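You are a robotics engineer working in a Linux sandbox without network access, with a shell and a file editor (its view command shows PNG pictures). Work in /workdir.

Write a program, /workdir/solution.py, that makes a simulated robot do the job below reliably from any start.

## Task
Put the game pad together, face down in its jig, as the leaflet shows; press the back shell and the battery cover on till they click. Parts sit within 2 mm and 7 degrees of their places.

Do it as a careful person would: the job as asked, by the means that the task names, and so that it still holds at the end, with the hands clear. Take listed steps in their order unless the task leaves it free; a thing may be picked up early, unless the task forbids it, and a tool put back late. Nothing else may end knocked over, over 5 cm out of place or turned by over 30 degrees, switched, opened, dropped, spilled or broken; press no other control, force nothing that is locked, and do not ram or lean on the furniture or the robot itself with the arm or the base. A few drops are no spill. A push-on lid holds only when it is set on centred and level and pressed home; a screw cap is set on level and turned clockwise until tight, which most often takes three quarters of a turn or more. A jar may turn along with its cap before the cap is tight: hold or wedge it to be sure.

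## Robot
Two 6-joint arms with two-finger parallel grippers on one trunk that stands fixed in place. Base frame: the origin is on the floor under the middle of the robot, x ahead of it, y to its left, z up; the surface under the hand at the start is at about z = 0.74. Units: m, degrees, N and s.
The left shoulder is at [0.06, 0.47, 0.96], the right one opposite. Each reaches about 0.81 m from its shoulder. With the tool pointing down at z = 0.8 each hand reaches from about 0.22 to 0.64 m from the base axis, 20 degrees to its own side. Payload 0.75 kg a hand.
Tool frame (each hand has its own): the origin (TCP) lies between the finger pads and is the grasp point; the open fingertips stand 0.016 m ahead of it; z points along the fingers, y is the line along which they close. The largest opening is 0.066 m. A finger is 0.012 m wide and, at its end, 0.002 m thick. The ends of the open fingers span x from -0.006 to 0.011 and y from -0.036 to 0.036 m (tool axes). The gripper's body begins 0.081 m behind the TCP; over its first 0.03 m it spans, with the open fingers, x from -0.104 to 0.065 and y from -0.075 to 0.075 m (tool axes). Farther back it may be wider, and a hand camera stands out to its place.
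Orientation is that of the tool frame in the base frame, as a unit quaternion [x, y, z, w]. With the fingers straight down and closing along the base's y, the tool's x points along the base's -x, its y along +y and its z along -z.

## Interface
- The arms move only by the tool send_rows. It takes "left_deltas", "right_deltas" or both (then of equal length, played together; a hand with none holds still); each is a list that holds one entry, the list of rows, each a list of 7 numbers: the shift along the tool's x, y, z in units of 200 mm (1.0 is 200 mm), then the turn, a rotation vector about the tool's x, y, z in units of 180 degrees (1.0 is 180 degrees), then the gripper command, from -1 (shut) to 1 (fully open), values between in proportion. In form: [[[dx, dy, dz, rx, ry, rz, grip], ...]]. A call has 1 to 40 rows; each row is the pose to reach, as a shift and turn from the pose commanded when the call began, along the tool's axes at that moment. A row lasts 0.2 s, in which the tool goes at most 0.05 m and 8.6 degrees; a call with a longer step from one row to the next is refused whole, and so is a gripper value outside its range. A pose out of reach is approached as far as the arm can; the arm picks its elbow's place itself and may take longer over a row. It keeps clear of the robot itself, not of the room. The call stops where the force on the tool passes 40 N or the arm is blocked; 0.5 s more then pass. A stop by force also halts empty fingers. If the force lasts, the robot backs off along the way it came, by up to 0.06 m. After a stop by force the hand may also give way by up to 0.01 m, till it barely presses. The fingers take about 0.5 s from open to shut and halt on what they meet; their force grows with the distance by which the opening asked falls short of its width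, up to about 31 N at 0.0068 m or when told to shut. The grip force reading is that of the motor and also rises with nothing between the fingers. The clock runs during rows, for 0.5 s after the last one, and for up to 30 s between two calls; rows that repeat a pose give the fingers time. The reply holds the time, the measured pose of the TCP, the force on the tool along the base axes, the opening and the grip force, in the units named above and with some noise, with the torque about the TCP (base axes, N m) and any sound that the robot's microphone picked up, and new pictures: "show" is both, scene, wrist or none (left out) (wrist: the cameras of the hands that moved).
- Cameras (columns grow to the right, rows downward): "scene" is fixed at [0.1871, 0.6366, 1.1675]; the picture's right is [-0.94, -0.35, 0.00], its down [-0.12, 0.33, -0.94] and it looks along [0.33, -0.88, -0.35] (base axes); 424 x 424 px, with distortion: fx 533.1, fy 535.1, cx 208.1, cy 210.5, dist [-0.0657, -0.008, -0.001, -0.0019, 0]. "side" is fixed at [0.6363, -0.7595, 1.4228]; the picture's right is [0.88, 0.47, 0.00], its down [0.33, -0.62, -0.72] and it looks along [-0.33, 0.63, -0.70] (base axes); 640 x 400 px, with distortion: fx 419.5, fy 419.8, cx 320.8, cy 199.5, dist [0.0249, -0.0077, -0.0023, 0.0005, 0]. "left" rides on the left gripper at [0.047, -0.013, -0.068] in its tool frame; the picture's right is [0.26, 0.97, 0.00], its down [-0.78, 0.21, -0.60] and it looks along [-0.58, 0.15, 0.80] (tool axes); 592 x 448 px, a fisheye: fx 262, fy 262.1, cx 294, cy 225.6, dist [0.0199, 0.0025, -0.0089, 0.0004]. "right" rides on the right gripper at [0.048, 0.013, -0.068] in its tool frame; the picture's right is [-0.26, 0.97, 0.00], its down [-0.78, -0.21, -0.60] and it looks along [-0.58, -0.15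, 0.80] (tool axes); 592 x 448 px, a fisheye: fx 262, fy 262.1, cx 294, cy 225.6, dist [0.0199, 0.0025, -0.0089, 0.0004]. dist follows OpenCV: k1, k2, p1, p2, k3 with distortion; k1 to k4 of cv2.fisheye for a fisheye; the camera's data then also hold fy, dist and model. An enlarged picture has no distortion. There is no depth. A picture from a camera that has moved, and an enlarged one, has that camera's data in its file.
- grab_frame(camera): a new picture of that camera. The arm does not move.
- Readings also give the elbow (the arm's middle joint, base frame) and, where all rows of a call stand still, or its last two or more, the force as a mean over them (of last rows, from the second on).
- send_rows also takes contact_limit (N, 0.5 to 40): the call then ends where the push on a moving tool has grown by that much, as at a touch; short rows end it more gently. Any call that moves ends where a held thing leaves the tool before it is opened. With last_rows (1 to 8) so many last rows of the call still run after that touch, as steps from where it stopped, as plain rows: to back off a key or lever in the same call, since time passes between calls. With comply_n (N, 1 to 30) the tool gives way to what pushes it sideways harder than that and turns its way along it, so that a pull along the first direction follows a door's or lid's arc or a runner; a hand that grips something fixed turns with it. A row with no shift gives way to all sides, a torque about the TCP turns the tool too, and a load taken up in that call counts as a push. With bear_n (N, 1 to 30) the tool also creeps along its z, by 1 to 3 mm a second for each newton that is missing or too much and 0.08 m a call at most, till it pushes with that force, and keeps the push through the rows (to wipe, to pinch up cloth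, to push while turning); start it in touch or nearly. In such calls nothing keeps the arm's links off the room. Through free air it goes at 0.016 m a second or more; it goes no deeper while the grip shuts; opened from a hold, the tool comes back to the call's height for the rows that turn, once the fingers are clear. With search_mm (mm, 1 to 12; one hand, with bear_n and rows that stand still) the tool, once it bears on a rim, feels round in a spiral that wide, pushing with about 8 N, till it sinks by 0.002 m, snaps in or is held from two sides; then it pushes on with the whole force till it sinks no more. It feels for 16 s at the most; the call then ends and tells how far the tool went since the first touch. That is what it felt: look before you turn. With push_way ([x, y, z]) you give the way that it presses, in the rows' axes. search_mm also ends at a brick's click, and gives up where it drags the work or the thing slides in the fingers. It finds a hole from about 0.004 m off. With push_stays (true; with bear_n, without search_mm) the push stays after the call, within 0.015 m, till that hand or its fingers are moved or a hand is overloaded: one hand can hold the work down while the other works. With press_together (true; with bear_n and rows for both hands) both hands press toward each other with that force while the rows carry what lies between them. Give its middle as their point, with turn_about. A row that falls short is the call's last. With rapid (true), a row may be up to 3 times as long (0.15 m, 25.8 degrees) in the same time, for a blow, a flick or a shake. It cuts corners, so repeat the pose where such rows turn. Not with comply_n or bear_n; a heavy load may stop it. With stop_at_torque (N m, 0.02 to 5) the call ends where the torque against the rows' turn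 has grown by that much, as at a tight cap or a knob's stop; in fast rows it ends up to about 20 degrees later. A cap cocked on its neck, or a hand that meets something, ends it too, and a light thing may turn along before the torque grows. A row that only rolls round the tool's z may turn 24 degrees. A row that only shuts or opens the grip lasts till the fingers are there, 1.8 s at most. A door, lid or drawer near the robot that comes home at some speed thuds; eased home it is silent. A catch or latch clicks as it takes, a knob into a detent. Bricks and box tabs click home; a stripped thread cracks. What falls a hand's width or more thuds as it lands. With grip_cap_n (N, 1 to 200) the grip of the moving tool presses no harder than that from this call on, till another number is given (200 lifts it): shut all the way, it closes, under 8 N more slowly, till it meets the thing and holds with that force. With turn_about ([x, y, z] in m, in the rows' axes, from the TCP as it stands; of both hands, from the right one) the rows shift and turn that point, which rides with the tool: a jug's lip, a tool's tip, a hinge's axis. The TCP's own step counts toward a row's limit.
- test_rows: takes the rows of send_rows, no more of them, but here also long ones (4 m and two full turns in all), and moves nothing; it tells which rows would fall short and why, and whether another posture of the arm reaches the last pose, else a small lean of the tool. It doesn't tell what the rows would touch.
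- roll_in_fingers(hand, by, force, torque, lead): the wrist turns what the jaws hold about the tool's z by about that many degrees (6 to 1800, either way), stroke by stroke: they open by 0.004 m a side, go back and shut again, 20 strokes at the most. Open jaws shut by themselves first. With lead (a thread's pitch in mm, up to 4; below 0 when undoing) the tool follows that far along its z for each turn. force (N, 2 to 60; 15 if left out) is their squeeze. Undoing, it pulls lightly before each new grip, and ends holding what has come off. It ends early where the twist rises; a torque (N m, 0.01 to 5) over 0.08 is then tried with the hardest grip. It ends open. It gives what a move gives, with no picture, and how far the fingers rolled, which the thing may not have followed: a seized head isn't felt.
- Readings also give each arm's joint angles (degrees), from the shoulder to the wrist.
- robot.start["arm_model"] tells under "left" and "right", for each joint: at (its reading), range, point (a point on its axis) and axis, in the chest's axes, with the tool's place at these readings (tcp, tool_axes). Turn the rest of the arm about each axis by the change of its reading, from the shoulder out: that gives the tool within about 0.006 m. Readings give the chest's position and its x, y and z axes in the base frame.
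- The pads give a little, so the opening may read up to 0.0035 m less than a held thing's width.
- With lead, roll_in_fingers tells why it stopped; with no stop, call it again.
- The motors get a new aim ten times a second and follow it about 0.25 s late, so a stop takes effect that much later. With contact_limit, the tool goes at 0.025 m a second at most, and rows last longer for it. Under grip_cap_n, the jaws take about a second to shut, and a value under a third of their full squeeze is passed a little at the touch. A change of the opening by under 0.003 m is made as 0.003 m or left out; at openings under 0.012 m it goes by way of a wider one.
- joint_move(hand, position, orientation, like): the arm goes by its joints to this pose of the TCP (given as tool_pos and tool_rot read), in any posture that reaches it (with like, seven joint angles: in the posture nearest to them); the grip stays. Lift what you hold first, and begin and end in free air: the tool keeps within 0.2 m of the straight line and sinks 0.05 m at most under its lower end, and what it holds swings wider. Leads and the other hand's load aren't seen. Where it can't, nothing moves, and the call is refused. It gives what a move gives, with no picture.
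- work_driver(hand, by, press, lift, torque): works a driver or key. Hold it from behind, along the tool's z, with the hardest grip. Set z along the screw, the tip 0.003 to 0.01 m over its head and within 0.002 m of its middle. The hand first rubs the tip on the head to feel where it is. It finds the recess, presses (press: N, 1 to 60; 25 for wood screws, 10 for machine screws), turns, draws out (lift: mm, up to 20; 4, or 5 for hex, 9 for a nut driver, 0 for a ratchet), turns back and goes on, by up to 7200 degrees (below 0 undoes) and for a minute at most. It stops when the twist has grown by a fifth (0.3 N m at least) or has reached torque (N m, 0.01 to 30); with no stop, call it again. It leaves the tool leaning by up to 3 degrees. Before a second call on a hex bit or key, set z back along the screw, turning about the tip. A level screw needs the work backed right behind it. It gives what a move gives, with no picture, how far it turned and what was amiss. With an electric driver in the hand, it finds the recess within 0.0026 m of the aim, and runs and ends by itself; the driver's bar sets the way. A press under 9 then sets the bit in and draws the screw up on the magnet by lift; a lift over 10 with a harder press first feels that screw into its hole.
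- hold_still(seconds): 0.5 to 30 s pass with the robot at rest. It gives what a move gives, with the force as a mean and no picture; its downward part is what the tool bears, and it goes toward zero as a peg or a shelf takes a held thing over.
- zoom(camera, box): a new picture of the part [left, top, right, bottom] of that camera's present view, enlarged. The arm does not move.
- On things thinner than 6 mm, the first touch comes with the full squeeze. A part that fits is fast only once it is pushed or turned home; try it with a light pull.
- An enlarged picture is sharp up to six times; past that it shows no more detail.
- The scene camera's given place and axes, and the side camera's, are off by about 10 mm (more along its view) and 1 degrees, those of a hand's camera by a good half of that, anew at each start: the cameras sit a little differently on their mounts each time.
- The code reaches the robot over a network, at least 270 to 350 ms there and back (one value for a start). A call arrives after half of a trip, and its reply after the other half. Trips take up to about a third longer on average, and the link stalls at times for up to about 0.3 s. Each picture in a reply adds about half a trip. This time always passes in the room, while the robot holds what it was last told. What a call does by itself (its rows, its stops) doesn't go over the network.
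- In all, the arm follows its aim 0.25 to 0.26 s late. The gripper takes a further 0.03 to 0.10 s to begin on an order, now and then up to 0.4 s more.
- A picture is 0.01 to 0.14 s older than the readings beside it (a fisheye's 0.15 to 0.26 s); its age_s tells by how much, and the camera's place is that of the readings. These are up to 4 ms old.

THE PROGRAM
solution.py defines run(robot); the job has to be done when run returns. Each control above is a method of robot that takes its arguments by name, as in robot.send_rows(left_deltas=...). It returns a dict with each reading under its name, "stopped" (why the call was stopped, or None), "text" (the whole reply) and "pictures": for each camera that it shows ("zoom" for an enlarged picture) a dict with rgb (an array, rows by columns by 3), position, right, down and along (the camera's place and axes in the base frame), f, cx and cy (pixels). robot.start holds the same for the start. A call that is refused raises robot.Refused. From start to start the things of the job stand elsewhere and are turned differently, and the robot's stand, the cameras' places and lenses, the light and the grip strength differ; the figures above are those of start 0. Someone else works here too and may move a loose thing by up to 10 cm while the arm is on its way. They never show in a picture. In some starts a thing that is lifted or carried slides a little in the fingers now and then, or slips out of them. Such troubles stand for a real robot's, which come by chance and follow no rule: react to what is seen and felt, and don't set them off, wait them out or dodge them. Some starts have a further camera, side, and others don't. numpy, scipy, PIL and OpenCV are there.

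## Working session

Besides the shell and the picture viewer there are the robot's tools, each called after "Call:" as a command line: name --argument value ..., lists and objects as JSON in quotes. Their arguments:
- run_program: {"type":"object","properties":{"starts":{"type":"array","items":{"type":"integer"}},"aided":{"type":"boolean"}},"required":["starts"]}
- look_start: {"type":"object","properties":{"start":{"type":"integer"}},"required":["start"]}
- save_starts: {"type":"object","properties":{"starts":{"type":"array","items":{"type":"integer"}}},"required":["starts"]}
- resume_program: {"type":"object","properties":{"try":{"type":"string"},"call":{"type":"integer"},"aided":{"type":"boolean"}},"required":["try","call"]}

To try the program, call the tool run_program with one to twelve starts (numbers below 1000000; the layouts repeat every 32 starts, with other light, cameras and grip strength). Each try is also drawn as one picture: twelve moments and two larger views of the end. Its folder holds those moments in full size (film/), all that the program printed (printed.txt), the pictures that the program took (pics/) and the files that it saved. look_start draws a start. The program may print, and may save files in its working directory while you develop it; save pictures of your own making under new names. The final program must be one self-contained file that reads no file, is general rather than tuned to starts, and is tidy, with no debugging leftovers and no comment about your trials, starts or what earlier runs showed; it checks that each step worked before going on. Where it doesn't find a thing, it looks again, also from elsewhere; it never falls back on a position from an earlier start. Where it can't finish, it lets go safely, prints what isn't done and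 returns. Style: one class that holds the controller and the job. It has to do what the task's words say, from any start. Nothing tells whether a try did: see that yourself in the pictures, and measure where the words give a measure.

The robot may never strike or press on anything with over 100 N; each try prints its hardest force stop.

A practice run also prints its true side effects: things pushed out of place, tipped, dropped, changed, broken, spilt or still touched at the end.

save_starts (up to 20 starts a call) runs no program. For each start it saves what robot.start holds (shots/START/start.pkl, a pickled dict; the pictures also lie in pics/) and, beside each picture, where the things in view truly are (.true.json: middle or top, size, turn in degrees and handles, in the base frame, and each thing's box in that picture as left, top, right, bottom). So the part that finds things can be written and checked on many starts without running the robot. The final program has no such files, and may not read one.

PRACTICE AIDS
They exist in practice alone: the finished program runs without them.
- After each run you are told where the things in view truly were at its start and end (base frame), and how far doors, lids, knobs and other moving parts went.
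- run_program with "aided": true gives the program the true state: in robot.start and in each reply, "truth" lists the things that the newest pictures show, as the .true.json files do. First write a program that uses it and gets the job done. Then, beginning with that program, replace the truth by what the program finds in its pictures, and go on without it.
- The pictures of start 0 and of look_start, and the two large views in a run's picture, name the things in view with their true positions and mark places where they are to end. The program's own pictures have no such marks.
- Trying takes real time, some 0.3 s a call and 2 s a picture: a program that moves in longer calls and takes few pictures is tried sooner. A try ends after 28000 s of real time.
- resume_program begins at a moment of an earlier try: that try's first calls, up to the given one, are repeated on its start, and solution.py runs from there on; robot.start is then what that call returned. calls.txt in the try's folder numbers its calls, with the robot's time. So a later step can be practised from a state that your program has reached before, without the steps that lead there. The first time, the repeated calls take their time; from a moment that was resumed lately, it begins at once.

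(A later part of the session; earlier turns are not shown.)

```bash
cd /workdir && sed -n 330,720p core.py
```

```text
            last = rows[-1] if rows else arm.aim
            change = difference(last, aim)
            count = int(max(norm(change[:3]) / 45, norm(change[3:]) / 0.14)) + 1
            rows += [last @ step(change * (i + 1) / count) for i in range(count)]
        for batch in np.array_split(rows, -(-len(rows) // 40)):
            deltas = [[*(difference(arm.aim, row) / np.repeat([200, np.pi], 3)).tolist(),
                       2 * float(arm.grip) / FULL_OPENING - 1] for row in batch]
            reply = self.robot.send_rows(**{f'{arm.name}_deltas': [deltas]}, **options)
            self.read(arm, reply)
            arm.aim = batch[-1]
            astray = difference(self.forward(arm, arm.q)[0], arm.aim)
            if reply['stopped'] or norm(astray[:3]) > 60 or norm(astray[3:]) > 0.25:
                self.take_aim(arm)
                break
        return reply

    def route(self, arm, waypoints, pace):
        """Joint angles along straight lines through the hand poses, at most pace apart."""
        path, start = [arm.q], self.hand_pose(arm)
        for end in waypoints:
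            swing = sum(self.bearings(arm, end)) - sum(self.bearings(arm, start))
            lean = difference(start, pose(axes=rotation((0, 0, -swing))) @ end)[3:]
            shift = end[:3, 3] - start[:3, 3]
            count = int(1.5 * max(norm(shift) / pace, abs(swing) / 0.12, norm(lean) / 0.09)) + 1
            for share in (1 - np.cos(np.linspace(0, np.pi, count + 1)[1:])) / 2:
                axes = rotation((0, 0, swing * share)) @ start[:3, :3] @ rotation(lean * share)
                q = self.joints_for(arm, pose(start[:3, 3] + shift * share, axes), path[-1])
                path += list(np.linspace(path[-1], q, int(np.abs(q - path[-1]).max() / 0.2) + 2)[1:])
            start = end
        return path

    def follow(self, arm, path, touching):
        """Take the joints along a path.

        The aim leads each joint by its friction. At the end it goes to the middle of the dead
        band, where the joint does not creep. Free moves also refine the dead band's model.
        """
        aims, lead = [], np.zeros(6)
        for before, q in zip(path, path[1:]):
            sag, band = self.dead_band(arm, q)
            lead = np.clip(lead + 15 * (q - before), -band, band)
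            if not aims:
                aims.append(before - sag + 0.8 * lead)
            aims.append(q - sag + lead)
        aims += [aims[-1], path[-1] - sag]
        reply = self.send(arm, [self.forward(arm, q)[0] for q in aims])
        if not touching and not reply['stopped']:
            miss = np.clip(arm.q - path[-1], -0.006, 0.006)
            arm.bias += 0.15 * miss
            arm.slack = np.clip(arm.slack - 0.05 * miss * lead / band, -0.001, 0.003)
        return reply

    def move(self, arm, *waypoints, pace=35, touching=False):
        return self.follow(arm, self.route(arm, waypoints, pace), touching)

    def creep(self, arm, goal, point, joints, touching=False):
        """Make a small move with only some joints, while friction holds the others.

        The point that rides with the hand goes where the goal pose has it. The wrist alone
        cannot set its height.
        """
        hand = self.hand_pose(arm)
        now = apply(hand @ inv(goal), point)
        tool, jacobian = self.forward(arm, arm.q + arm.errors[:6])
        jacobian[:3] += np.cross(jacobian[3:].T, now - tool[:3, 3]).T
        error = np.r_[point - now, hand[:3, :3] @ difference(hand, goal)[3:]]
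        weights = np.array([1, 1, SHOULDER in joints, 12, 12, 60])
        change = np.zeros(6)
        change[joints] = np.linalg.lstsq((jacobian[:, joints].T * weights).T, error * weights, rcond=None)[0]
        return self.follow(arm, list(np.linspace(arm.q, arm.q + change, int(norm(error[:3]) / 1.5) + 2)), touching)

    def travel(self, arm, goal, height):
        """Go to a pose, crossing the table with the fingertips at least that far above it."""
        start = self.hand_pose(arm)
        ends = [flat(z=max(0, self.table + height - end[2, 3])) @ end for end in (start, goal)]
        return self.move(arm, *ends, goal)

    def set_grip(self, arm, opening, **options):
        arm.grip = float(np.clip(opening, 0, FULL_OPENING))
        self.send(arm, [arm.aim], **options)

    def park(self, arm):
        self.travel(arm, downward((310, arm.side * 330, self.table + 190), 0, 0), 130)

    # ------------------------------------------------------------------------ pictures

    @staticmethod
    def reported_pose(picture):
        axes = Rotation.from_matrix(np.transpose([picture['right'], picture['down'], picture['along']]))
        return pose(np.multiply(picture['position'], 1000), axes.as_matrix())

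    def photograph(self, arm, points=None):
        """A picture from the hand camera: the whole view, or enlarged round the given points."""
        if points is None:
            picture = self.robot.grab_frame(camera=arm.name)['pictures'][arm.name]
        else:
            wide = self.robot.start['pictures'][arm.name]
            height, width = wide['rgb'].shape[:2]
            pixels = self.project(Record(lens=wide), apply(inv(self.camera_pose(arm, arm.q)), points))
            low, high = np.clip([pixels.min(0), pixels.max(0)], (60, 0), (width - 60, height))
            half = np.clip((high - low).max() / 2, 50, height / 2 - 20)
            centre = np.clip((low + high) / 2, half, np.subtract((width, height), half))
            box = [int(value) for value in np.r_[centre - half, centre + half]]
            picture = self.robot.zoom(camera=arm.name, box=box)['pictures']['zoom']
        arm.q = self.inverse(arm, self.reported_pose(picture) @ inv(arm.mount), arm.q)
        return Record(arm=arm, q=arm.q, opening=arm.opening, lens=picture, rgb=picture['rgb'].astype(np.float32))

    @staticmethod
    def project(view, points):
        """The pixels of points that are given in the camera's frame."""
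        lens = view.lens
        if lens.get('model') == 'fisheye':
            radius = np.maximum(norm(points[..., :2], axis=-1), 1e-9)
            angle = np.arctan2(radius, points[..., 2])
            scale = angle * np.polyval([*lens['dist'][::-1], 1], angle ** 2) / radius
        else:
            scale = 1 / np.maximum(points[..., 2], 1e-3)
        return points[..., :2] * scale[..., None] * lens['f'] + (lens['cx'], lens['cy'])

    @staticmethod
    def sample(image, pixels, border=cv2.BORDER_REPLICATE):
        return cv2.remap(image, pixels.astype(np.float32), None, cv2.INTER_LINEAR, borderMode=border)

    @staticmethod
    def tints(rgb, blur=1.0):
        """The logarithms of red over green, of blue over green and of the brightness."""
        levels = np.log(cv2.GaussianBlur(rgb, (0, 0), blur) + 4)
        return np.dstack([levels[..., 0] - levels[..., 1], levels[..., 2] - levels[..., 1], levels.mean(2)])

    @staticmethod
    def commonest_tint(tints):
        """The tint that prevails among the bright pixels, which is the table's."""
        bright = tints[tints[:, 2] > np.percentile(tints[:, 2], 90) - 0.6]
        tint = np.median(bright, axis=0)
        for _ in range(5):
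            tint = np.median(bright[norm(bright[:, :2] - tint[:2], axis=1) < 0.06], axis=0)
        return tint

    @staticmethod
    def colour_map(tints, colour):
        """How well each pixel matches a colour, from 0 to 1. The tints are relative to the table's."""
        red, blue, light = np.moveaxis(tints, 2, 0)
        warm = red - blue
        return {
            'table': lambda: ramp(np.hypot(red, blue), 0.05, 0.03) * ramp(light, -0.7, -0.5),
            'teal': lambda: ramp(red, -0.07, -0.16) * ramp(blue - 0.25 * red, -0.05, 0),
            'green': lambda: ramp(red, -0.04, -0.14) * ramp(blue - 0.25 * red, -0.02, -0.07),
            'orange': lambda: ramp(red, 0.16, 0.26) * ramp(red + 0.7 * blue, 0.04, 0.1),
            'yellow': lambda: ramp(blue, -0.18, -0.3) * ramp(red + 0.6 * blue, 0, -0.05),
            'cream': lambda: ramp(warm + 0.4 * light.clip(0), 0.11, 0.17) * ramp(warm, 0.45, 0.35) * ramp(red, 0, 0.04),
            'white': lambda: ramp(red, 0.015, 0.035) * ramp(warm, 0.25, 0.15) * ramp(light, -0.5, -0.3),
            'dark': lambda: (ramp(light - 12 * red.clip(0, 0.05), -0.7, -0.85) * ramp(red, -0.14, -0.05)
                             * ramp(warm, 0.35, 0.2)),
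        }[colour]().astype(np.float32)

    # ------------------------------------------------------------------------ fitting shapes to pictures

    @staticmethod
    def fingers(opening, length=60, margin=0.0):
        """The ends of both fingers, as bodies in the hand's frame."""
        corners = []
        for back in (-margin, length):
            near, far = 5.03 + 0.194 * back + margin, -5.03 - 0.342 * back - margin
            inner = opening / 2 - 0.08 + 0.095 * back - margin
            outer = opening / 2 + 1.42 + 0.459 * back + margin
            corners += [(x, y, -back) for x in (near, far) for y in (inner, outer)]
        return [solid(np.multiply(corners, (1, side, 1))) for side in (1, -1)]

    @staticmethod
    def hidden(body, eye, points, behind=False):
        """Which points the body hides from the eye; with behind, also those that it stands behind."""
        normals, offsets = body.planes[:, :3], body.planes[:, 3] + 0.05
        slopes = (points - eye) @ normals.T
        crossings = -(normals @ eye + offsets) / np.where(np.abs(slopes) < 1e-9, 1e-9, slopes)
        enter = np.where(slopes < 0, crossings, 0).max(1)
        leave = np.where(slopes >= 0, crossings, np.inf).min(1)
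        return enter < (leave if behind else np.minimum(leave, 1))

    def visible_edges(self, view, shape, placed, obstacles):
        """Points on the shape's edges that the camera sees at that pose in its frame.

        Returns the points, their pixels, the edges' normals in the picture (pointing away from
        the part's colour) and their types: 0 for an outline, 1 for a mark, 2 for a crease.
        """
        eye = inv(placed)[:3, 3]
        loops = []
        for body in shape.solids:
            shadow = (body.points - eye)[:, :2] / np.abs(eye[2] - body.points[:, 2:]).clip(1)
            loops.append((body.points[cv2.convexHull(shadow.astype(np.float32), returnPoints=False)[:, 0]], 0))
        loops += [(loop[::-1], 1) for loop in shape.marks] + [(loop, 2) for loop in shape.creases]
        points, ahead, types = [], [], []
        for loop, kind in loops:
            loop = np.vstack([loop, loop[:1]])
            along = np.r_[0, np.cumsum(norm(np.diff(loop, axis=0), axis=1))]
            places = np.linspace(0.03, along[-1], int(np.clip(along[-1] / 0.8, 12, 200)), endpoint=False)
            for target, offset in ((points, 0), (ahead, 0.02)):
                target.append(np.transpose([np.interp(places + offset, along, column) for column in loop.T]))
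            types.append(np.full(len(places), kind))
        points, ahead, types = np.vstack(points), np.vstack(ahead), np.concatenate(types)
        in_camera = apply(placed, points)
        pixels = self.project(view, in_camera)
        tangents = (self.project(view, apply(placed, ahead)) - pixels) * np.sign(eye[2])
        normals = tangents[:, ::-1] * (-1, 1) / norm(tangents, axis=1)[:, None].clip(1e-9)
        seen = ((pixels > 4) & (pixels < np.subtract(view.rgb.shape[1::-1], 4))).all(1)
        for bodies, frame, behind in [(shape.solids, placed, False), *obstacles]:
            for body in bodies:
                if not body.hollow and seen.any():
                    seen[seen] = ~self.hidden(body, inv(frame)[:3, 3], apply(inv(frame), in_camera[seen]), behind)
        return points[seen], pixels[seen], normals[seen], types[seen]

    def edge_offsets(self, image, pixels, normals, radius):
        """How far along its normal each edge truly lies, in pixels, and how distinct it is."""
        offsets = np.linspace(-1.3, 1.3, 41) * radius[:, None]
        profiles = np.mean([self.sample(image, (pixels + side * normals[:, ::-1] * (1, -1))[:, None]
                                        + offsets[..., None] * normals[:, None]) for side in (-1.5, 0, 1.5)], axis=0)
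        if image.ndim == 2:
            response = ndimage.correlate1d(profiles, np.r_[np.ones(5), 0, -np.ones(5)] / 5, axis=1).clip(0)
        else:
            slopes = norm(np.gradient(profiles, axis=1), axis=2) / (offsets[:, 1:2] - offsets[:, :1])
            response = np.sqrt(slopes / 10)
        peaks = (response[:, 1:-1] >= response[:, 2:]) & (response[:, 1:-1] > response[:, :-2])
        nearness = np.exp(-(offsets / radius[:, None]) ** 2 * (0.5 if image.ndim == 2 else 1.0))
        scores = (response * nearness)[:, 1:-1] * peaks
        rows, best = np.arange(len(pixels)), scores.argmax(1) + 1
        before, top, after = (response[rows, best + i] for i in (-1, 0, 1))
        fraction = np.clip(0.5 * (before - after) / np.minimum(before - 2 * top + after, -1e-6), -1, 1)
        return offsets[rows, best] + fraction * 0.065 * radius, ramp(top, 0.2, 0.6) * (scores.max(1) > 0)

    def refine(self, view, shape, start, guess, covariance, stages, obstacles):
        """Pull a shape's pose onto the picture's edges, in stages of (image, search radius).

        Returns the pose, the share of edge points that match and how many more match than miss.
        """
        placed, prior = start, inv(covariance)
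        for image, radius in stages:
            points, pixels, normals, types = self.visible_edges(view, shape, placed, obstacles)
            if len(points) < 15:
                return Record(pose=guess, match=0.0, support=-np.inf)
            reach = np.maximum(radius * view.lens['f'] / apply(placed, points)[:, 2], 2.5)
            offsets, strength = self.edge_offsets(image, pixels, normals, reach)
            if image.ndim == 2:
                strength *= types <= (radius <= 4)
            strength *= min(1, (8 if radius > 1 else 50) / len(points))
            jacobian = np.transpose([((self.project(view, apply(placed @ step(change), points)) - pixels)
                                      * normals).sum(1) for change in np.eye(6) * 1e-4]) * 1e4
            noise, change, pull = np.maximum(reach / 5, 0.7), np.zeros(6), prior @ difference(guess, placed)
            for softness in (4, 2, 1, 1, 1):
                misses = (offsets - jacobian @ change) / noise
                weights = strength / (1 + (misses / softness) ** 2) / noise ** 2
                change = np.linalg.solve((jacobian.T * weights) @ jacobian + prior, jacobian.T @ (weights * offsets) - pull)
            placed = placed @ step(change)
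        matched = (strength > 0.3 * strength.max()) & (np.abs(misses) < 1.5)
        change = difference(guess, placed)
        return Record(pose=placed, match=matched.mean(), support=(2 * matched - 1).sum() - change @ prior @ change / 2)

    def fit(self, view, shape, colour, guess, covariance, obstacles=(), turns=(0,)):
        """Fit a shape to a picture, from a guess of its pose in the camera's frame.

        One search first follows the border of the part's colour, another only sharp edges. The
        better one is tried again at each of the turns (degrees) that the part may have. Besides
        what refine gives, the result tells how much of the part's top has the right colour.
        """
        tints = self.tints(view.rgb, 1.5)
        tints -= np.r_[view.arm.white[:2], np.percentile(tints[..., 2], 80)].astype(np.float32)
        colours = self.colour_map(tints, colour)
        edges = cv2.GaussianBlur(np.sqrt(view.rgb / view.rgb.mean() * 30000), (0, 0), 0.8)
        doubt = np.sqrt(np.diag(covariance))
        widest = min(3 * doubt[:3].max() + doubt[3:].max() * shape.size[0], 0.7 * shape.size[0])
        fine = [(edges, radius) for radius in (1.2, 0.8, 0.5, 0.35, 0.3)]
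        searches = [[(colours, radius) for radius in (30, 15, 15, 8, 8, 4, 4, 2) if radius <= widest],
                    [(edges, radius) for radius in (4, 4, 2.5, 2) if radius <= widest]]
        best = max((self.refine(view, shape, guess, guess, covariance, stages, obstacles)
                    for stages in [searches[0] + fine, searches[1] + fine, fine[1:]]), key=lambda result: result.support)
        others = [self.refine(view, shape, best.pose @ flat(yaw=turn), guess @ flat(yaw=turn), covariance, fine, obstacles)
                  for turn in turns[1:]]
        best = max([best, *others], key=lambda result: result.support)
        _, pixels, normals, types = self.visible_edges(view, shape, best.pose, obstacles)
        inside = (pixels - normals * 1.5 * view.lens['f'] / best.pose[2, 3])[types == 0]
        best.tone = self.sample(colours, inside[None]).mean() if len(inside) else 1.0
        return best

    def finger_obstacles(self, view):
        return [(self.fingers(view.opening, margin=0.8), view.arm.tips, True)]

    @staticmethod
    def corners(shape, margin):
        length, width, height = shape.size
        return np.vstack([outline(length + 2 * margin, width + 2 * margin, width / 4 + margin, z, corner_points=3)
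                          for z in (-margin / 2, height + margin / 2)])

    # ------------------------------------------------------------------------ finding things on the table

    def top_view(self, view, height):
        """The tints of a wide picture, laid flat on a level at that height above the table."""
        cells = np.moveaxis(np.indices(MAP_SIZE), 0, 2) + MAP_CORNER
        points = apply(inv(self.camera_pose(view.arm, view.q)), np.dstack([cells, np.full(MAP_SIZE, self.table + height)]))
        tints = self.tints(self.sample(view.rgb, self.project(view, points), cv2.BORDER_CONSTANT))
        if view.arm.white is None:
            view.arm.white = self.commonest_tint(self.tints(view.rgb)[60:260, 200:400].reshape(-1, 3))
        tints -= view.arm.white.astype(np.float32)
        bare = (np.hypot(tints[..., 0], tints[..., 1]) < 0.04) & (tints[..., 2] > -0.8)
        coarse = np.float32([np.where(bare, tints[..., 2], 0)[::4, ::4], bare[::4, ::4]])
        total, count = ndimage.gaussian_filter(coarse, (0, 6, 6))
        tints[..., 2] -= cv2.resize(total / (count + 1e-3), MAP_SIZE[::-1])
        return tints

    def detect(self, view, kinds):
        """Patches in a wide picture that have the colour and size of these kinds of part."""
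        tints = self.top_view(view, 8)
        eye = self.camera_pose(view.arm, view.q)[:3, 3]
        table = self.colour_map(tints, 'table')
        found = []
        for kind in kinds:
            shape, colour = SHAPES[KINDS[kind][0]], KINDS[kind][1]
            mask = ndimage.binary_opening(self.colour_map(tints, colour) > 0.5, iterations=2)
            contours = cv2.findContours(mask.astype(np.uint8), cv2.RETR_EXTERNAL, cv2.CHAIN_APPROX_NONE)[0]
            for contour in contours:
                (column, row), sides, angle = cv2.minAreaRect(contour)
                centre = np.add((row, column), MAP_CORNER)
                slant = norm(centre - eye[:2]) / (eye[2] - self.table)
                excess = (np.sort(sides)[::-1] + 1 - shape.size[:2]) / (5 + 0.09 * np.array(shape.size[:2]))
                excess /= np.where(excess > 0, 1 + slant, 1)
                if np.abs(excess).max() > 1 or cv2.contourArea(contour) < 0.6 * (sides[0] * sides[1]) or slant > 2:
                    continue
                patch = cv2.drawContours(np.zeros(MAP_SIZE, np.uint8), [contour], 0, 1, -1)
                distance = cv2.distanceTransform(1 - patch, cv2.DIST_L2, 3)
                surround, beyond = (table[(distance > near) & (distance < near + 6)].mean() for near in (4, 28))
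                raised = kind in ('rubber', 'board') and surround < 0.5
                if kind == 'rubber':
                    light = tints[cv2.erode(patch, np.ones((9, 9))) > 0, 2]
                    plausible = np.median(light) - light.min() > 0.5
                elif kind.endswith('shell'):
                    pierced = (norm(np.argwhere(patch > mask) - (row, column), axis=1) > 25).sum() > 25
                    plausible = pierced and beyond > 0.45 and surround < 0.65 if kind == 'front shell' else surround > 0.45 and not pierced
                else:
                    plausible = kind == 'board' or surround > 0.45
                if plausible:
                    base = REST_HEIGHT if raised else 0
                    seen_at = base + (17 if kind == 'front shell' else 0.55 * shape.size[2])
                    centre += (eye[:2] - centre) * (seen_at - 8) / (eye[2] - self.table - 8)
                    yaw = 90 - angle if sides[0] > sides[1] else -angle
                    found.append(Record(kind=kind, shape=shape, colour=colour, doubt=slant + norm(excess),
                                        pose=flat(*centre, self.table + base, yaw)))
        return sorted(found, key=lambda part: part.doubt)

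    def overviews(self, arm, shift=0):
        """Wide pictures of the arm's side of the table."""
        views = []
        for x, y, heading, tilt in [(350, 70, 25, 0), (440, 130, 10, 10), (440, 300, 0, 5), (350, 300, -5, 0)]:
            self.travel(arm, downward((x, arm.side * (y + shift), self.table + 170), -arm.side * heading, tilt), 130)
            views.append(self.photograph(arm))
        return views

    def map_clutter(self, views):
        """Take all that is not seen to be bare table, and is too big for a part, as standing tall."""
        bare = np.max([self.colour_map(self.top_view(view, 0), 'table') for view in views], axis=0) > 0.5
        bare = ndimage.binary_opening(bare, iterations=3)
        for part in [self.shell, *self.parts]:
            around = apply(part.pose, self.corners(part.shape, 35))[:, :2] - MAP_CORNER
            bare |= cv2.fillConvexPoly(np.zeros(MAP_SIZE, np.uint8), cv2.convexHull(np.int32(around[:, ::-1])), 1) > 0
        labels = ndimage.label(bare)[0]
        self.bare = ndimage.binary_fill_holes(labels == np.bincount(labels[bare]).argmax())
        near_edge = np.flatnonzero(self.bare.sum(1) > 300)[0]
        free = self.bare.copy()
        free[:near_edge + 20] = True
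        self.clutter = np.clip(3 * ndimage.distance_transform_edt(~free), 0, 130)

    def survey(self, views):
        """Note where the loose parts lie."""
        found = sorted((part for view in views for part in self.detect(view, list(KINDS)[1:])), key=lambda part: part.doubt)
        self.parts = []
        for part in found:
            if all(norm(part.pose[:2, 3] - other.pose[:2, 3]) > 12 + other.shape.size[1] / 2 for other in [self.shell, *self.parts]):
                self.parts.append(part)

    # ------------------------------------------------------------------------ calibration

    def measure_fingers(self, arm):
        """Find the fingertips in the camera's frame."""
        self.set_grip(arm, 30)
        shape = Record(size=(30, 30, 1), solids=self.fingers(arm.opening, length=45), marks=[], creases=[])
        ends = np.array([(x, y, z) for x in (-9, 9) for y in (-27, 27) for z in (6, -14)])
        view = self.photograph(arm, apply(self.hand_pose(arm), ends))
        result = self.fit(view, shape, 'dark', arm.tips, spread(5, 5, 5, 0.7, 0.7))
        self.set_grip(arm, FULL_OPENING)
        if result.match > 0.6:
            arm.tips = result.pose
        return result.match > 0.6

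    def viewpoints(self, arm):
        """Hand poses, varied in heading and tilt, from which the camera sees the front shell."""
```

```bash
cd /workdir && sed -n 720,1090p core.py
```

```text
        """Hand poses, varied in heading and tilt, from which the camera sees the front shell."""
        centre = apply(self.shell.pose, np.array([0, 0, 17]))
        azimuth = np.degrees(self.bearings(arm, self.shell.pose)[0])
        camera = inv(arm.tips)
        ray = camera[:3, :3] @ (0, -0.28, 0.96)
        poses = []
        for turn, tilts, nearest in [(0, (25, 35, 45), 170), (45, (10, 25, 40), 190), (25, (35, 45), 280),
                                     (-25, (40, 45), 200), (-45, (10, 25, 40), 190), (0, (0, 10, 20, 30), 200)]:
            options = [downward(centre, azimuth + turn, tilt) @ pose(-camera[:3, 3] - distance * ray)
                       for tilt in tilts for distance in range(nearest, nearest + 150, 25)]
            poses += [hand for hand in options if self.strain(arm, hand) < 8 and hand[0, 3] > 240][:1]
        return poses

    def solve_calibration(self):
        """Fit the errors of both arms, and the front shell's place, to all sightings of that shell."""
        doubts = np.tile(np.r_[np.radians([1, 1.2, 1.2, 2, 2, 4]), 5, 5, 5, np.radians([0.6] * 3)], 2)
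        noise = np.repeat([0.5, np.radians(0.15)], 3)

        def residuals(values):
            errors, shell = dict(zip(('left', 'right'), values[:24].reshape(2, 12))), flat(*values[24:])
            misses = [difference(shell, self.camera_pose(arm, q, errors[arm.name]) @ seen) / noise
                      for arm, q, seen in self.sightings]
            return np.r_[np.ravel(misses), values[:24] / doubts, (values[26] - TABLE_HEIGHT) / 3]

        shell = self.shell.pose
        start = np.r_[self.arms[0].errors, self.arms[1].errors, shell[:3, 3], np.degrees(np.arctan2(shell[1, 0], shell[0, 0]))]
        values = least_squares(residuals, start, x_scale=np.r_[doubts, 5, 5, 5, 1], loss='soft_l1', f_scale=2).x
        self.arms[0].errors, self.arms[1].errors = values[:24].reshape(2, 12)
        self.shell.pose, self.table = flat(*values[24:]), values[26]

    def calibrate(self, arm):
        """Learn the arm's errors by looking at the front shell from several sides."""
        count, shell = 0, self.shell
        for hand in self.viewpoints(arm) * 2:
            self.travel(arm, hand, 90)
            guess, doubt = shell.pose, spread(5, 5, 4, 1.5, 2)
            if count == 0:
                guess = (self.detect(self.photograph(arm), ['front shell']) + [shell])[0].pose
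                doubt = spread(7, 7, 8, 3, 4)
            view = self.photograph(arm, apply(guess, self.corners(shell.shape, 15)))
            camera = self.camera_pose(arm, view.q)
            result = self.fit(view, shell.shape, 'teal', inv(camera) @ guess, doubt, self.finger_obstacles(view), (0, 180))
            if result.match > 0.8:
                if not self.sightings:
                    shell.pose = camera @ result.pose
                self.sightings.append((arm, view.q, result.pose))
                self.solve_calibration()
                count += 1
                if count == 6:
                    break
        if count < 3:
            raise RuntimeError(f'the {arm.name} camera does not get a clear view of the front shell')

    def prepare(self):
        """Look over the table, calibrate both arms and find the parts."""
        views = []
        for arm in self.arms:
            self.take_aim(arm)
            self.park(arm)
        for shift in (0, 50):
            for arm in self.arms:
                views += self.overviews(arm, shift)
            shells = sorted((part for view in views for part in self.detect(view, ['front shell'])), key=lambda part: part.doubt)
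            if shells:
                break
        else:
            raise RuntimeError('the front shell is not to be seen')
        self.shell = shells[0]
        for arm in self.arms:
            self.travel(arm, downward((400, arm.side * 170, self.table + 90), -arm.side * 50, 0), 90)
            self.measure_fingers(arm)
            self.calibrate(arm)
            self.park(arm)
        self.survey(views)
        self.map_clutter(views)

    # ------------------------------------------------------------------------ planning

    @staticmethod
    def map_cells(points):
        return np.clip(np.rint(points[..., :2] - MAP_CORNER).astype(int), 0, np.subtract(MAP_SIZE, 1))

    def height_map(self, without, margin):
        """How high things stand above the table, widened by the margin, with one part left out."""
        heights = self.clutter.astype(np.float32)
        bodies = [apply(self.shell.pose, points) for points in JIG]
        others = [apply(part.pose, body.points) for part in self.fitted + self.parts if part is not without
                  for body in part.shape.solids]
        for index, points in enumerate(bodies + others):
            layer = cv2.fillConvexPoly(np.zeros(MAP_SIZE, np.uint8), cv2.convexHull(self.map_cells(points)[:, ::-1].astype(np.int32)), 1) > 0
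            top = points[:, 2].max() - self.table
            heights[layer] = top if index < len(bodies) else np.maximum(heights[layer], top)
        return cv2.dilate(heights, cv2.getStructuringElement(cv2.MORPH_ELLIPSE, (2 * margin + 1,) * 2))

    def needed_lift(self, heights, hands, closed, opened):
        """How much higher the hand would have to be to touch nothing, between these two openings."""
        back, across = np.reshape(np.meshgrid([0, 3, 7, 12, 20, 35, 60], np.linspace(0, 1, 5)), (2, -1))
        x = 5 + 0.194 * back - across * (10 + 0.536 * back)
        fingers = [(x, side * (opened / 2 + 1.5 + 0.46 * back), -back) for side in (1, -1)]
        fingers += [(x[back == 0], np.full(5, side * closed / 2), np.zeros(5)) for side in (1, -1)]
        body = [(x, y, -97) for x in (-104, -50, 0, 65) for y in (-75, -35, 0, 35, 75)] + [(60, y, -80) for y in (-25, 0, 25)]
        points = np.einsum('...ij,nj->...ni', hands[..., :3, :3], np.vstack([np.hstack(fingers).T, body])) + hands[..., None, :3, 3]
        cells = self.map_cells(points)
        return (heights[cells[..., 0], cells[..., 1]] + self.table - points[..., 2]).max(-1)

    @staticmethod
    def grips(kind):
        """The ways to hold a part: the hand's pose in the part's frame, and what speaks against each."""
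        levels, sides = GRIPS[KINDS[kind][0]]
        grips = []
        for level in levels:
            for heading, width, shift in sides:
                for tilt in range(0, 45, 5):
                    ahead = shift - 5 + 0.12 * tilt + 5 * np.cos(np.radians(tilt))
                    hand = flat(yaw=heading) @ downward((ahead, 0, level + 5 * np.sin(np.radians(tilt))), 0, tilt)
                    cost = ((tilt - 10) / 15) ** 2 + (shift / 20) ** 2 + 3 * (level != levels[0])
                    grips.append(Record(hand=hand, width=width, level=level, cost=cost))
        return grips

    def lifts(self, heights, hands, grips, gap):
        """needed_lift for hand poses whose last index runs over the grips."""
        widths = np.array([grip.width for grip in grips])
        lifts = np.zeros(hands.shape[:-2])
        for width in set(widths):
            chosen = widths == width
            lifts[..., chosen] = self.needed_lift(heights, hands[..., chosen, :, :], width, min(width + gap, FULL_OPENING))
        return lifts

    def spare_places(self, part):
        """Poses on the bare table where the part can be laid down to be gripped anew."""
        free = ndimage.distance_transform_edt(self.bare & (self.height_map(part, 0) < 1))
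        turns = [0] if part.shape is SHAPES['button'] else ALL_ROUND
        places = [flat(x, y, self.table, yaw) for x in range(270, 500, 20) for y in range(-280, 300, 20)
                  if free[tuple(np.subtract((x, y), MAP_CORNER))] > part.shape.size[1] * 0.7 + 14 for yaw in turns]
        places = np.array(places).reshape(-1, 4, 4)
        rims = np.einsum('pij,nj->pni', places[:, :3, :3], outline(*part.shape.size[:2], 1, 0)) + places[:, None, :3, 3]
        cells = self.map_cells(rims)
        return places[free[cells[..., 0], cells[..., 1]].min(1) > 12]

    def plan(self, part, task):
        """The best arm and grip for the part, and where to take it: to its seat or to a spare place."""
        grips = self.grips(part.kind)
        hands, costs = np.array([grip.hand for grip in grips]), np.array([grip.cost for grip in grips])
        near, wide = self.height_map(part, 1), self.height_map(part, 5)
        seats = np.array([self.base_of(task).pose @ task.seat @ flat(yaw=turn) for turn in task.turns])
        picks, puts = part.pose @ hands, seats[:, None] @ hands
        crowding = [self.lifts(heights, picks, grips, PICK_GAP) for heights in (near, wide)]
        pick_costs = np.where(crowding[0] > 1, np.inf, costs + crowding[1].clip(0, 6))
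        drop = self.lifts(near, puts, grips, RELEASE_GAP).clip(0)
        put_costs = np.where(drop > task.entry - 2.5, np.inf, 0.5 * drop + 0.1 * self.lifts(wide, puts, grips, RELEASE_GAP).clip(0))
        picking = np.array([pick_costs + self.strain(arm, picks) for arm in self.arms])
        putting = np.array([put_costs + self.strain(arm, puts) for arm in self.arms])
        direct = picking[:, None] + putting
        arm, seat, grip = np.unravel_index(direct.argmin(), direct.shape)
        best = Record(cost=direct.min(), arm=self.arms[arm], grip=grips[grip], turn=task.turns[seat], spare=None)
        if best.cost > RELAY_COST:
            places = self.spare_places(part)
            levels = np.array([grip.level for grip in grips])
            resting = np.array([self.strain(arm, places[:, None] @ hands) for arm in self.arms]) + (levels < 0) * 2
            first = resting + picking[:, None]
            second = resting + np.where(levels < 0, np.inf, costs + putting.min(1))[:, None]
            totals = first.min((0, 2), initial=np.inf) + second.min((0, 2), initial=np.inf) + RELAY_COST
            if totals.min(initial=np.inf) < best.cost:
                place = totals.argmin()
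                arm, grip = np.unravel_index(first[:, place].argmin(), picking.shape)
                best = Record(cost=totals.min(), arm=self.arms[arm], grip=grips[grip], spare=places[place])
        return best

    def base_of(self, task):
        return next(part for part in [self.shell, *self.fitted] if part.kind == task.base)

    # ------------------------------------------------------------------------ close looks

    def cross_turn(self, view, placed, obstacles, doubt):
        """By how many degrees to turn the key so that the cross under its disc lies on sharp edges."""
        image = cv2.GaussianBlur(np.sqrt(view.rgb / view.rgb.mean() * 30000), (0, 0), 1.2).mean(2)
        turns, scores = np.arange(-45, 45), []
        for turn in turns:
            points, pixels, normals, _ = self.visible_edges(view, SHAPES['key'], placed @ flat(yaw=turn), obstacles)
            low = points[:, 2] < 7.5
            scores.append(0)
            if low.any():
                levels = self.sample(image, pixels[low, None] + np.c_[-4:5:2] * normals[low, None])
                sharpness = np.abs(levels @ (0, -1, 0, 1, 0)) - np.abs(levels @ (-1, 1, 0, -1, 1))
                scores[-1] = (np.sqrt(sharpness.clip(0, 9)) - 1).sum()
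        return turns[np.argmax(scores - np.minimum(np.radians(turns) ** 2 / doubt / 2, 8))]

    def surroundings(self, part, camera):
        """The bodies that may hide a part, with their poses in the camera's frame."""
        others = [other for other in [self.shell, *self.fitted, *self.parts]
                  if other is not part and norm(other.pose[:3, 3] - part.pose[:3, 3]) < 150]
        obstacles = [(other.shape.solids, inv(camera) @ other.pose, False) for other in others]
        if part is not self.shell:
            obstacles.append(([FLOOR], inv(camera) @ self.shell.pose, False))
        return obstacles

    def inspect(self, arm, part, doubt, turns=(0,), around=None):
        """Look closely at a part and bring its pose up to date. Returns whether it is there."""
        if around is None:
            around = apply(part.pose, self.corners(part.shape, 3 + 2 * np.sqrt(doubt[0, 0])))
        view = self.photograph(arm, around)
        camera = self.camera_pose(arm, view.q)
        obstacles = self.finger_obstacles(view) + self.surroundings(part, camera)
        result = self.fit(view, part.shape, part.colour, inv(camera) @ part.pose, doubt, obstacles, turns)
        if part.kind == 'direction key' and doubt[5, 5] > np.radians(2) ** 2:
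            turned = result.pose @ flat(yaw=self.cross_turn(view, result.pose, obstacles, doubt[5, 5]))
            result = self.fit(view, part.shape, part.colour, turned, spread(0.5, 0.5, 0.5, 0.3, 0.5), obstacles)
        found = result.match > 0.6 and result.tone > 0.4
        if found:
            part.pose = camera @ result.pose
        return found

    # ------------------------------------------------------------------------ handling

    def clear_way(self, arm):
        for other in self.arms:
            if other is not arm and other.side * self.hand_pose(other)[1, 3] < 300:
                self.park(other)

    def approach(self, arm, goal, point, across, upright):
        """Come down onto a pose until the point that rides with the hand is within the tolerances."""
        carried, offset = apply(inv(goal), point), np.zeros(3)
        for attempt in range(10):
            aim = pose(offset) @ goal
            self.move(arm, flat(z=6) @ aim)
            self.move(arm, aim, pace=3)
            error = apply(self.hand_pose(arm), carried) - point
            if max(norm(error[:2]) / across, abs(error[2]) / upright) < 1 + attempt / 6:
                return True
            offset -= 0.6 * error.clip(-2, 2)
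        return False

    def look_at(self, part, task):
        """Go to a loose part and find its exact pose. Returns the plan for it, or None if it is gone."""
        plan = self.plan(part, task)
        self.clear_way(plan.arm)
        hand = part.pose @ plan.grip.hand
        self.travel(plan.arm, flat(z=35 + part.shape.size[0] / 4) @ hand, 50)
        turns = {'rubber': (0, 90), 'board': (0, 180)}.get(part.kind, (0,))
        if self.inspect(plan.arm, part, spread(4, 4, 1.5, 0.4, 45 if part.kind == 'direction key' else 6), turns):
            return self.plan(part, task)

    def pick_up(self, part, plan):
        """Grip the part and lift it. Returns whether it is in the hand."""
        arm, grip = plan.arm, plan.grip
        self.clear_way(arm)
        self.set_grip(arm, grip.width + PICK_GAP)
        above = flat(z=part.shape.size[2] - grip.level + 5)
        self.travel(arm, above @ part.pose @ grip.hand, 50)
        if not self.inspect(arm, part, spread(2, 2, 1, 0.4, 1.5 + 2 * (part.kind == 'direction key'))):
            return False
        goal = part.pose @ grip.hand
        self.approach(arm, goal, goal[:3, 3], 0.9, 0.6)
        if not self.inspect(arm, part, spread(1, 1, 1, 0.4, 1)):
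            self.move(arm, flat(z=40) @ goal)
            return False
        held = inv(self.hand_pose(arm)) @ part.pose
        self.set_grip(arm, 0, grip_cap_n=GRIP_FORCE)
        held[1, 3] = inv(grip.hand)[1, 3]
        arm.held = held
        self.move(arm, flat(z=15) @ self.hand_pose(arm), pace=5)
        return self.still_holds(arm, part, grip)

    def still_holds(self, arm, part, grip):
        """Check on the part in the hand, and note how it sits there."""
        part.pose = self.hand_pose(arm) @ arm.held
        if abs(arm.opening - grip.width + 1) > 4 or not self.inspect(arm, part, spread(1.5, 1.5, 1.5, 3, 3)):
            return False
        arm.held = inv(self.hand_pose(arm)) @ part.pose
        return True

    def release(self, arm, grip):
        self.set_grip(arm, grip.width + RELEASE_GAP)
        self.send(arm, [arm.aim] * 3)
        self.move(arm, flat(z=22) @ self.hand_pose(arm), pace=5)
        self.set_grip(arm, FULL_OPENING)

    def lay_down(self, part, plan):
        """Lay the held part on its spare place."""
        arm = plan.arm
        self.travel(arm, flat(z=8) @ plan.spare @ inv(arm.held), 50)
        if self.still_holds(arm, part, plan.grip):
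            goal = plan.spare @ inv(arm.held)
            lift = max(0, self.needed_lift(self.height_map(part, 0), goal, plan.grip.width, plan.grip.width))
            self.move(arm, flat(z=lift - 0.5) @ goal, pace=3, touching=True)
            part.pose = plan.spare
            self.release(arm, plan.grip)

    def insert(self, part, task, plan):
        """Carry the held part to its seat and let go once it has engaged."""
        arm, base = plan.arm, self.base_of(task)
        seat = task.seat @ flat(yaw=plan.turn)
        hover = flat(z=task.entry + 7)
        self.travel(arm, hover @ base.pose @ seat @ inv(arm.held), 50)
        for _ in range(8):
            if not self.still_holds(arm, part, plan.grip):
                return False
            self.inspect(arm, base, spread(1, 1, 1, 0.2, 0.3), around=apply(base.pose @ seat, self.corners(part.shape, 25)))
            target = base.pose @ seat
            goal = target @ inv(arm.held)
            lift = max(0, self.needed_lift(self.height_map(part, 1), goal, plan.grip.width, plan.grip.width + RELEASE_GAP))
            mouth = flat(z=task.entry + 1.5)
            self.approach(arm, mouth @ goal, (mouth @ target)[:3, 3], 0.5, 1.2)
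            self.move(arm, flat(z=lift) @ goal, pace=2, touching=True)
            part.pose = self.hand_pose(arm) @ arm.held
            if self.still_holds(arm, part, plan.grip) and (inv(target) @ part.pose)[2, 3] < task.entry - 2:
                self.release(arm, plan.grip)
                part.pose = target
                return True
            self.move(arm, hover @ goal, pace=5)
        return False

    def misfit(self, arm, part, task):
        """How far the part is from its seat: the shift and rotation vector."""
        base = self.base_of(task)
        seat = inv(base.pose) @ part.pose
        self.inspect(arm, base, spread(1, 1, 1, 0.2, 0.3), around=apply(part.pose, self.corners(part.shape, 25)))
        part.pose = base.pose @ seat
        if self.inspect(arm, part, spread(1, 1, 1.5, 3, 1.5)):
            return difference(base.pose @ seat, part.pose)

    def press(self, part, spot, force):
        """Press straight down on a spot of the part with shut fingers. Returns whether it clicked."""
        point = apply(part.pose, np.array(spot, float))
        options = [(arm, downward(point, heading, tilt) @ flat(-5 * min(1, tilt / 10)), tilt)
                   for arm in self.arms for heading in range(-90, 91, 15) for tilt in range(0, 45, 5)]
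        arm, hand, _ = min(options, key=lambda option: self.strain(*option[:2]) + (option[2] / 15) ** 2)
        self.clear_way(arm)
        self.travel(arm, flat(z=20) @ hand, 50)
        self.set_grip(arm, 0)
        self.approach(arm, flat(z=3) @ hand, point, 1.2, 1.5)
        down = arm.aim[:3, :3].T @ (0, 0, -1)
        reply = self.send(arm, [arm.aim] * 20, bear_n=force, push_way=down.tolist())
        self.take_aim(arm)
        self.move(arm, flat(z=25) @ hand, pace=10)
        self.set_grip(arm, FULL_OPENING)
        self.last_arm = arm
        return 'click' in reply['text']

    def install(self, task):
        for _ in range(6):
            part = next(part for part in self.parts if part.kind == task.kind)
            plan = self.look_at(part, task)
            if plan is None or not self.pick_up(part, plan):
                self.search(part)
            elif plan.spare is not None:
                self.lay_down(part, plan)
            elif self.insert(part, task, plan):
                self.misfit(plan.arm, part, task)
                if part.kind in ('back shell', 'cover'):
                    self.press(part, (0, 0, 13.9 if part.kind == 'back shell' else 12), 25)
                    self.misfit(self.last_arm, part, task)
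                self.parts = [other for other in self.parts if other is not part]
                self.fitted.append(part)
                return
            else:
                break
        raise RuntimeError(f'the {task.kind} is not in its place')

    def search(self, part):
        arm = min(self.arms, key=lambda arm: norm(self.hand_pose(arm)[:3, 3] - part.pose[:3, 3]))
        self.set_grip(arm, FULL_OPENING)
        self.move(arm, flat(z=90) @ self.hand_pose(arm))
        others = [other for other in [self.shell, *self.parts] if other is not part]
        for seen in self.detect(self.photograph(arm), [part.kind]):
            if all(norm(seen.pose[:2, 3] - other.pose[:2, 3]) > 12 for other in others):
                part.pose = seen.pose
                return
```

```bash
cd /workdir && cat dev.py lg.sh fm.py tru.py; cat solution.py; ls runs runs/018* | head -60
```

```text
import sys,pickle,time,os
sys.path.insert(0,'/workdir')
from core import *
import core
np.set_printoptions(linewidth=200,suppress=True,precision=2)
def overlay(s,view,shape,placed,obstacles,txt=''):
    im=(255*(view.rgb/255.)**.75).astype(np.uint8).copy()
    P,uv,n,ty=s.visible_edges(view,shape,placed,obstacles)
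    for u in uv: cv2.circle(im,tuple((u*16).astype(int).tolist()),12,(255,0,0),-1,cv2.LINE_AA,4)
    cv2.putText(im,txt,(4,585),0,.55,(255,0,255),2)
    return im
class Dev(GamePadAssembler):
    def __init__(s,robot):
        s.out=open('log.txt','w'); s.nfit=0; s.fits=[]; s.t=0; os.makedirs('f',exist_ok=True); s.views=[]; s.npic=0
        super().__init__(robot)
    def log(s,*a): print(f'{s.t:6.1f}',*a,file=s.out,flush=True)
    def read(s,arm,reply): s.t=reply['time_s']; s.reply=reply; super().read(arm,reply)
    def photograph(s,arm,points=None):
        v=super().photograph(arm,points); v.n=s.npic; s.npic+=1
        s.views.append(Record(arm=arm.name,q=v.q,opening=v.opening,lens=v.lens,n=v.n)); return v
    def send(s,arm,aims,**o):
        r=super().send(arm,aims,**o)
        if r['stopped']: s.log('STOP',r['stopped'])
        if 'bear_n' in o: s.log('BEAR',r['text'].replace('\n',' | ')[:900])
        snd=[l for l in r['text'].split('\n') if 'sound' in l.lower() or 'click' in l.lower() or 'thud' in l.lower()]
        if snd: s.log('SOUND',snd)
        return r
    def move(s,arm,*w,**k):
        r=super().move(arm,*w,**k); h=s.hand_pose(arm); d=difference(w[-1],h)
        s.log('  mv',arm.name[0],w[-1][:3,3].round(0),'err',h[:3,3]-w[-1][:3,3],np.degrees(d[3:]),'F',r[arm.name+'_ft_force'],'rch',int(s.reach(arm,h)))
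        return r
    def fit(s,view,shape,colour,guess,cov,obstacles=(),turns=(0,)):
        r=super().fit(view,shape,colour,guess,cov,obstacles,turns); d=difference(guess,r.pose)
        name=([k for k,v in SHAPES.items() if v is shape]+['fingers'])[0]
        s.log(f'fit{s.nfit} v{view.n}',name,f'm{r.match:.2f} t{r.tone:.2f}','d',d[:3],np.degrees(d[3:]))
        cv2.imwrite(f'f/{s.nfit:03d}.jpg',overlay(s,view,shape,r.pose,obstacles,f'{s.nfit} {name} m{r.match:.2f} t{r.tone:.2f}')[...,::-1])
        s.fits.append(Record(n=view.n,name=name,colour=colour,guess=guess,cov=cov,obstacles=obstacles,turns=turns,r=r,camera=s.camera_pose(view.arm,view.q))); s.nfit+=1
        return r
    def solve_calibration(s):
        super().solve_calibration()
        res=np.array([difference(s.shell.pose,s.camera_pose(a,q)@x) for a,q,x in s.sightings]); res[:,3:]*=57.3
        s.log('cal',s.shell.pose[:3,3],'rms',np.sqrt((res**2).mean(0)))
    def dump(s):
        st={k:v for k,v in s.robot.start.items()}
        pickle.dump(dict(start=st,arms=s.arms,views=s.views,fits=s.fits,shell=s.shell,parts=s.parts,table=s.table,clutter=s.clutter,bare=getattr(s,'bare',None),extra=getattr(s,'extra',None)),open('dump.pkl','wb'))
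def restore(run):
    import glob
    D=pickle.load(open(glob.glob(f'/workdir/runs/{run}*/dump.pkl')[0],'rb'))
    s=GamePadAssembler(Record(start=D['start'])); s.arms=D['arms']; s.shell=D['shell']; s.parts=D['parts']; s.table=D['table']; s.clutter=D['clutter']; s.bare=D['bare']
    for v in D['views']: v.arm=s.arms[v.arm=='right']; v.rgb=v.lens['rgb'].astype(np.float32)
    return s,Record(**D)
def fmt(p):
    return f'[{p[0,3]:.1f} {p[1,3]:.1f} {p[2,3]:.1f} y{np.degrees(np.arctan2(p[1,0],p[0,0])):.1f} t{np.degrees(np.arccos(min(1,p[2,2]))):.1f}]'
def _plan(s,part,task):
    t=time.time(); p=GamePadAssembler.plan(s,part,task); h=p.grip.hand
    s.log('PLAN',part.kind,fmt(part.pose),p.arm.name,f'c{p.cost:.1f} w{p.grip.width} l{p.grip.level} tilt{np.degrees(np.arccos(min(1,-h[2,2]))):.0f} off',h[:2,3].round(0),'spare '+fmt(p.spare) if p.spare is not None else f'turn {p.turn}',f'{time.time()-t:.1f}s'); return p
Dev.plan=_plan
def _wrap(name,show):
    def f(s,*a,**k):
        r=getattr(GamePadAssembler,name)(s,*a,**k); s.log(name.upper(),*show(s,r,*a)); return r
    setattr(Dev,name,f)
_wrap('set_grip',lambda s,r,arm,o:(o,'->',arm.opening,s.reply[arm.name+'_grip_force']))
_wrap('still_holds',lambda s,r,arm,part,g:(r,round(arm.opening,1),'in grip',difference(inv(g.hand),arm.held)*[1,1,1,57.3,57.3,57.3],fmt(inv(s.shell.pose)@part.pose)))
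_wrap('misfit',lambda s,r,arm,part,t:(part.kind,None if r is None else r*[1,1,1,57.3,57.3,57.3]))
_wrap('insert',lambda s,r,*a:(r,))
_wrap('pick_up',lambda s,r,*a:(r,))
_wrap('search',lambda s,r,p:(p.kind,fmt(p.pose)))
sed -n '/=====/,$p' runs/$1*/log.txt | grep -vE "${2:-  mv|fit[0-9]|SET_GRIP [1-9]}" | cut -c1-${3:-150}
import sys,glob
from mont import mont
run,cols,size=sys.argv[1],int(sys.argv[2]),int(sys.argv[3]); fs=[]
for n in sys.argv[4:]:
    a,_,b=n.partition('-')
    for k in range(int(a),int(b or a)+1): fs+=glob.glob(f'runs/{run}*/f/{k:03d}.jpg')
mont(fs,cols,size=size or None)
import pickle,json,glob
def truth(i):
    th={}
    for f in glob.glob(f'shots/{i}/pics/*.true.json'):
        for t in json.load(open(f))['things']:
            th[(t['name'],tuple(t['centre']))]=t
    return [t for k,t in sorted(th.items())]
def start(i):
    return pickle.load(open(f'shots/{i}/start.pkl','rb'))
import sys
sys.path.insert(0,'/workdir')
from dev import *
def run(robot):
    s=Dev(robot); D={}
    for a in s.arms: s.take_aim(a); s.park(a)
    arm=s.arms[1]; s.travel(arm,downward((470,-120,860),40,15),100)
    for dz in (1.5,):
      for j,amp in [(4,.6),(3,.6),(2,1.0),(1,1.8),(0,.5)]:
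        q0=arm.q-s.dead_band(arm,arm.q)[0]; L=[]
        for u in np.r_[np.linspace(0,1,9),np.linspace(1,-1,17)[1:],np.linspace(-1,1,17)[1:]]:
            q=q0.copy(); q[j]+=np.radians(amp*u); T=s.forward(arm,q)[0]; s.send(arm,[T@flat(yaw=dz),T]); L.append(np.degrees(np.r_[q-q0,arm.q-q0]))
        D[j]=np.array(L)
    pickle.dump(D,open('loop.pkl','wb'))
runs:
002_start0
003_start0
004_start0
005_start0
006_start0
007_start0
007_start3
008_start0
009_start0
010_start0
011_start0
012_start0
013_start0
014_start0
014_start2
015_start0
016_start0
017_start0
018_start2
019_start2
020_start2
021_start2

runs/018_start2:
calls.txt
dump.pkl
f
film
film.png
log.txt
pics
printed.txt
solution.py
```

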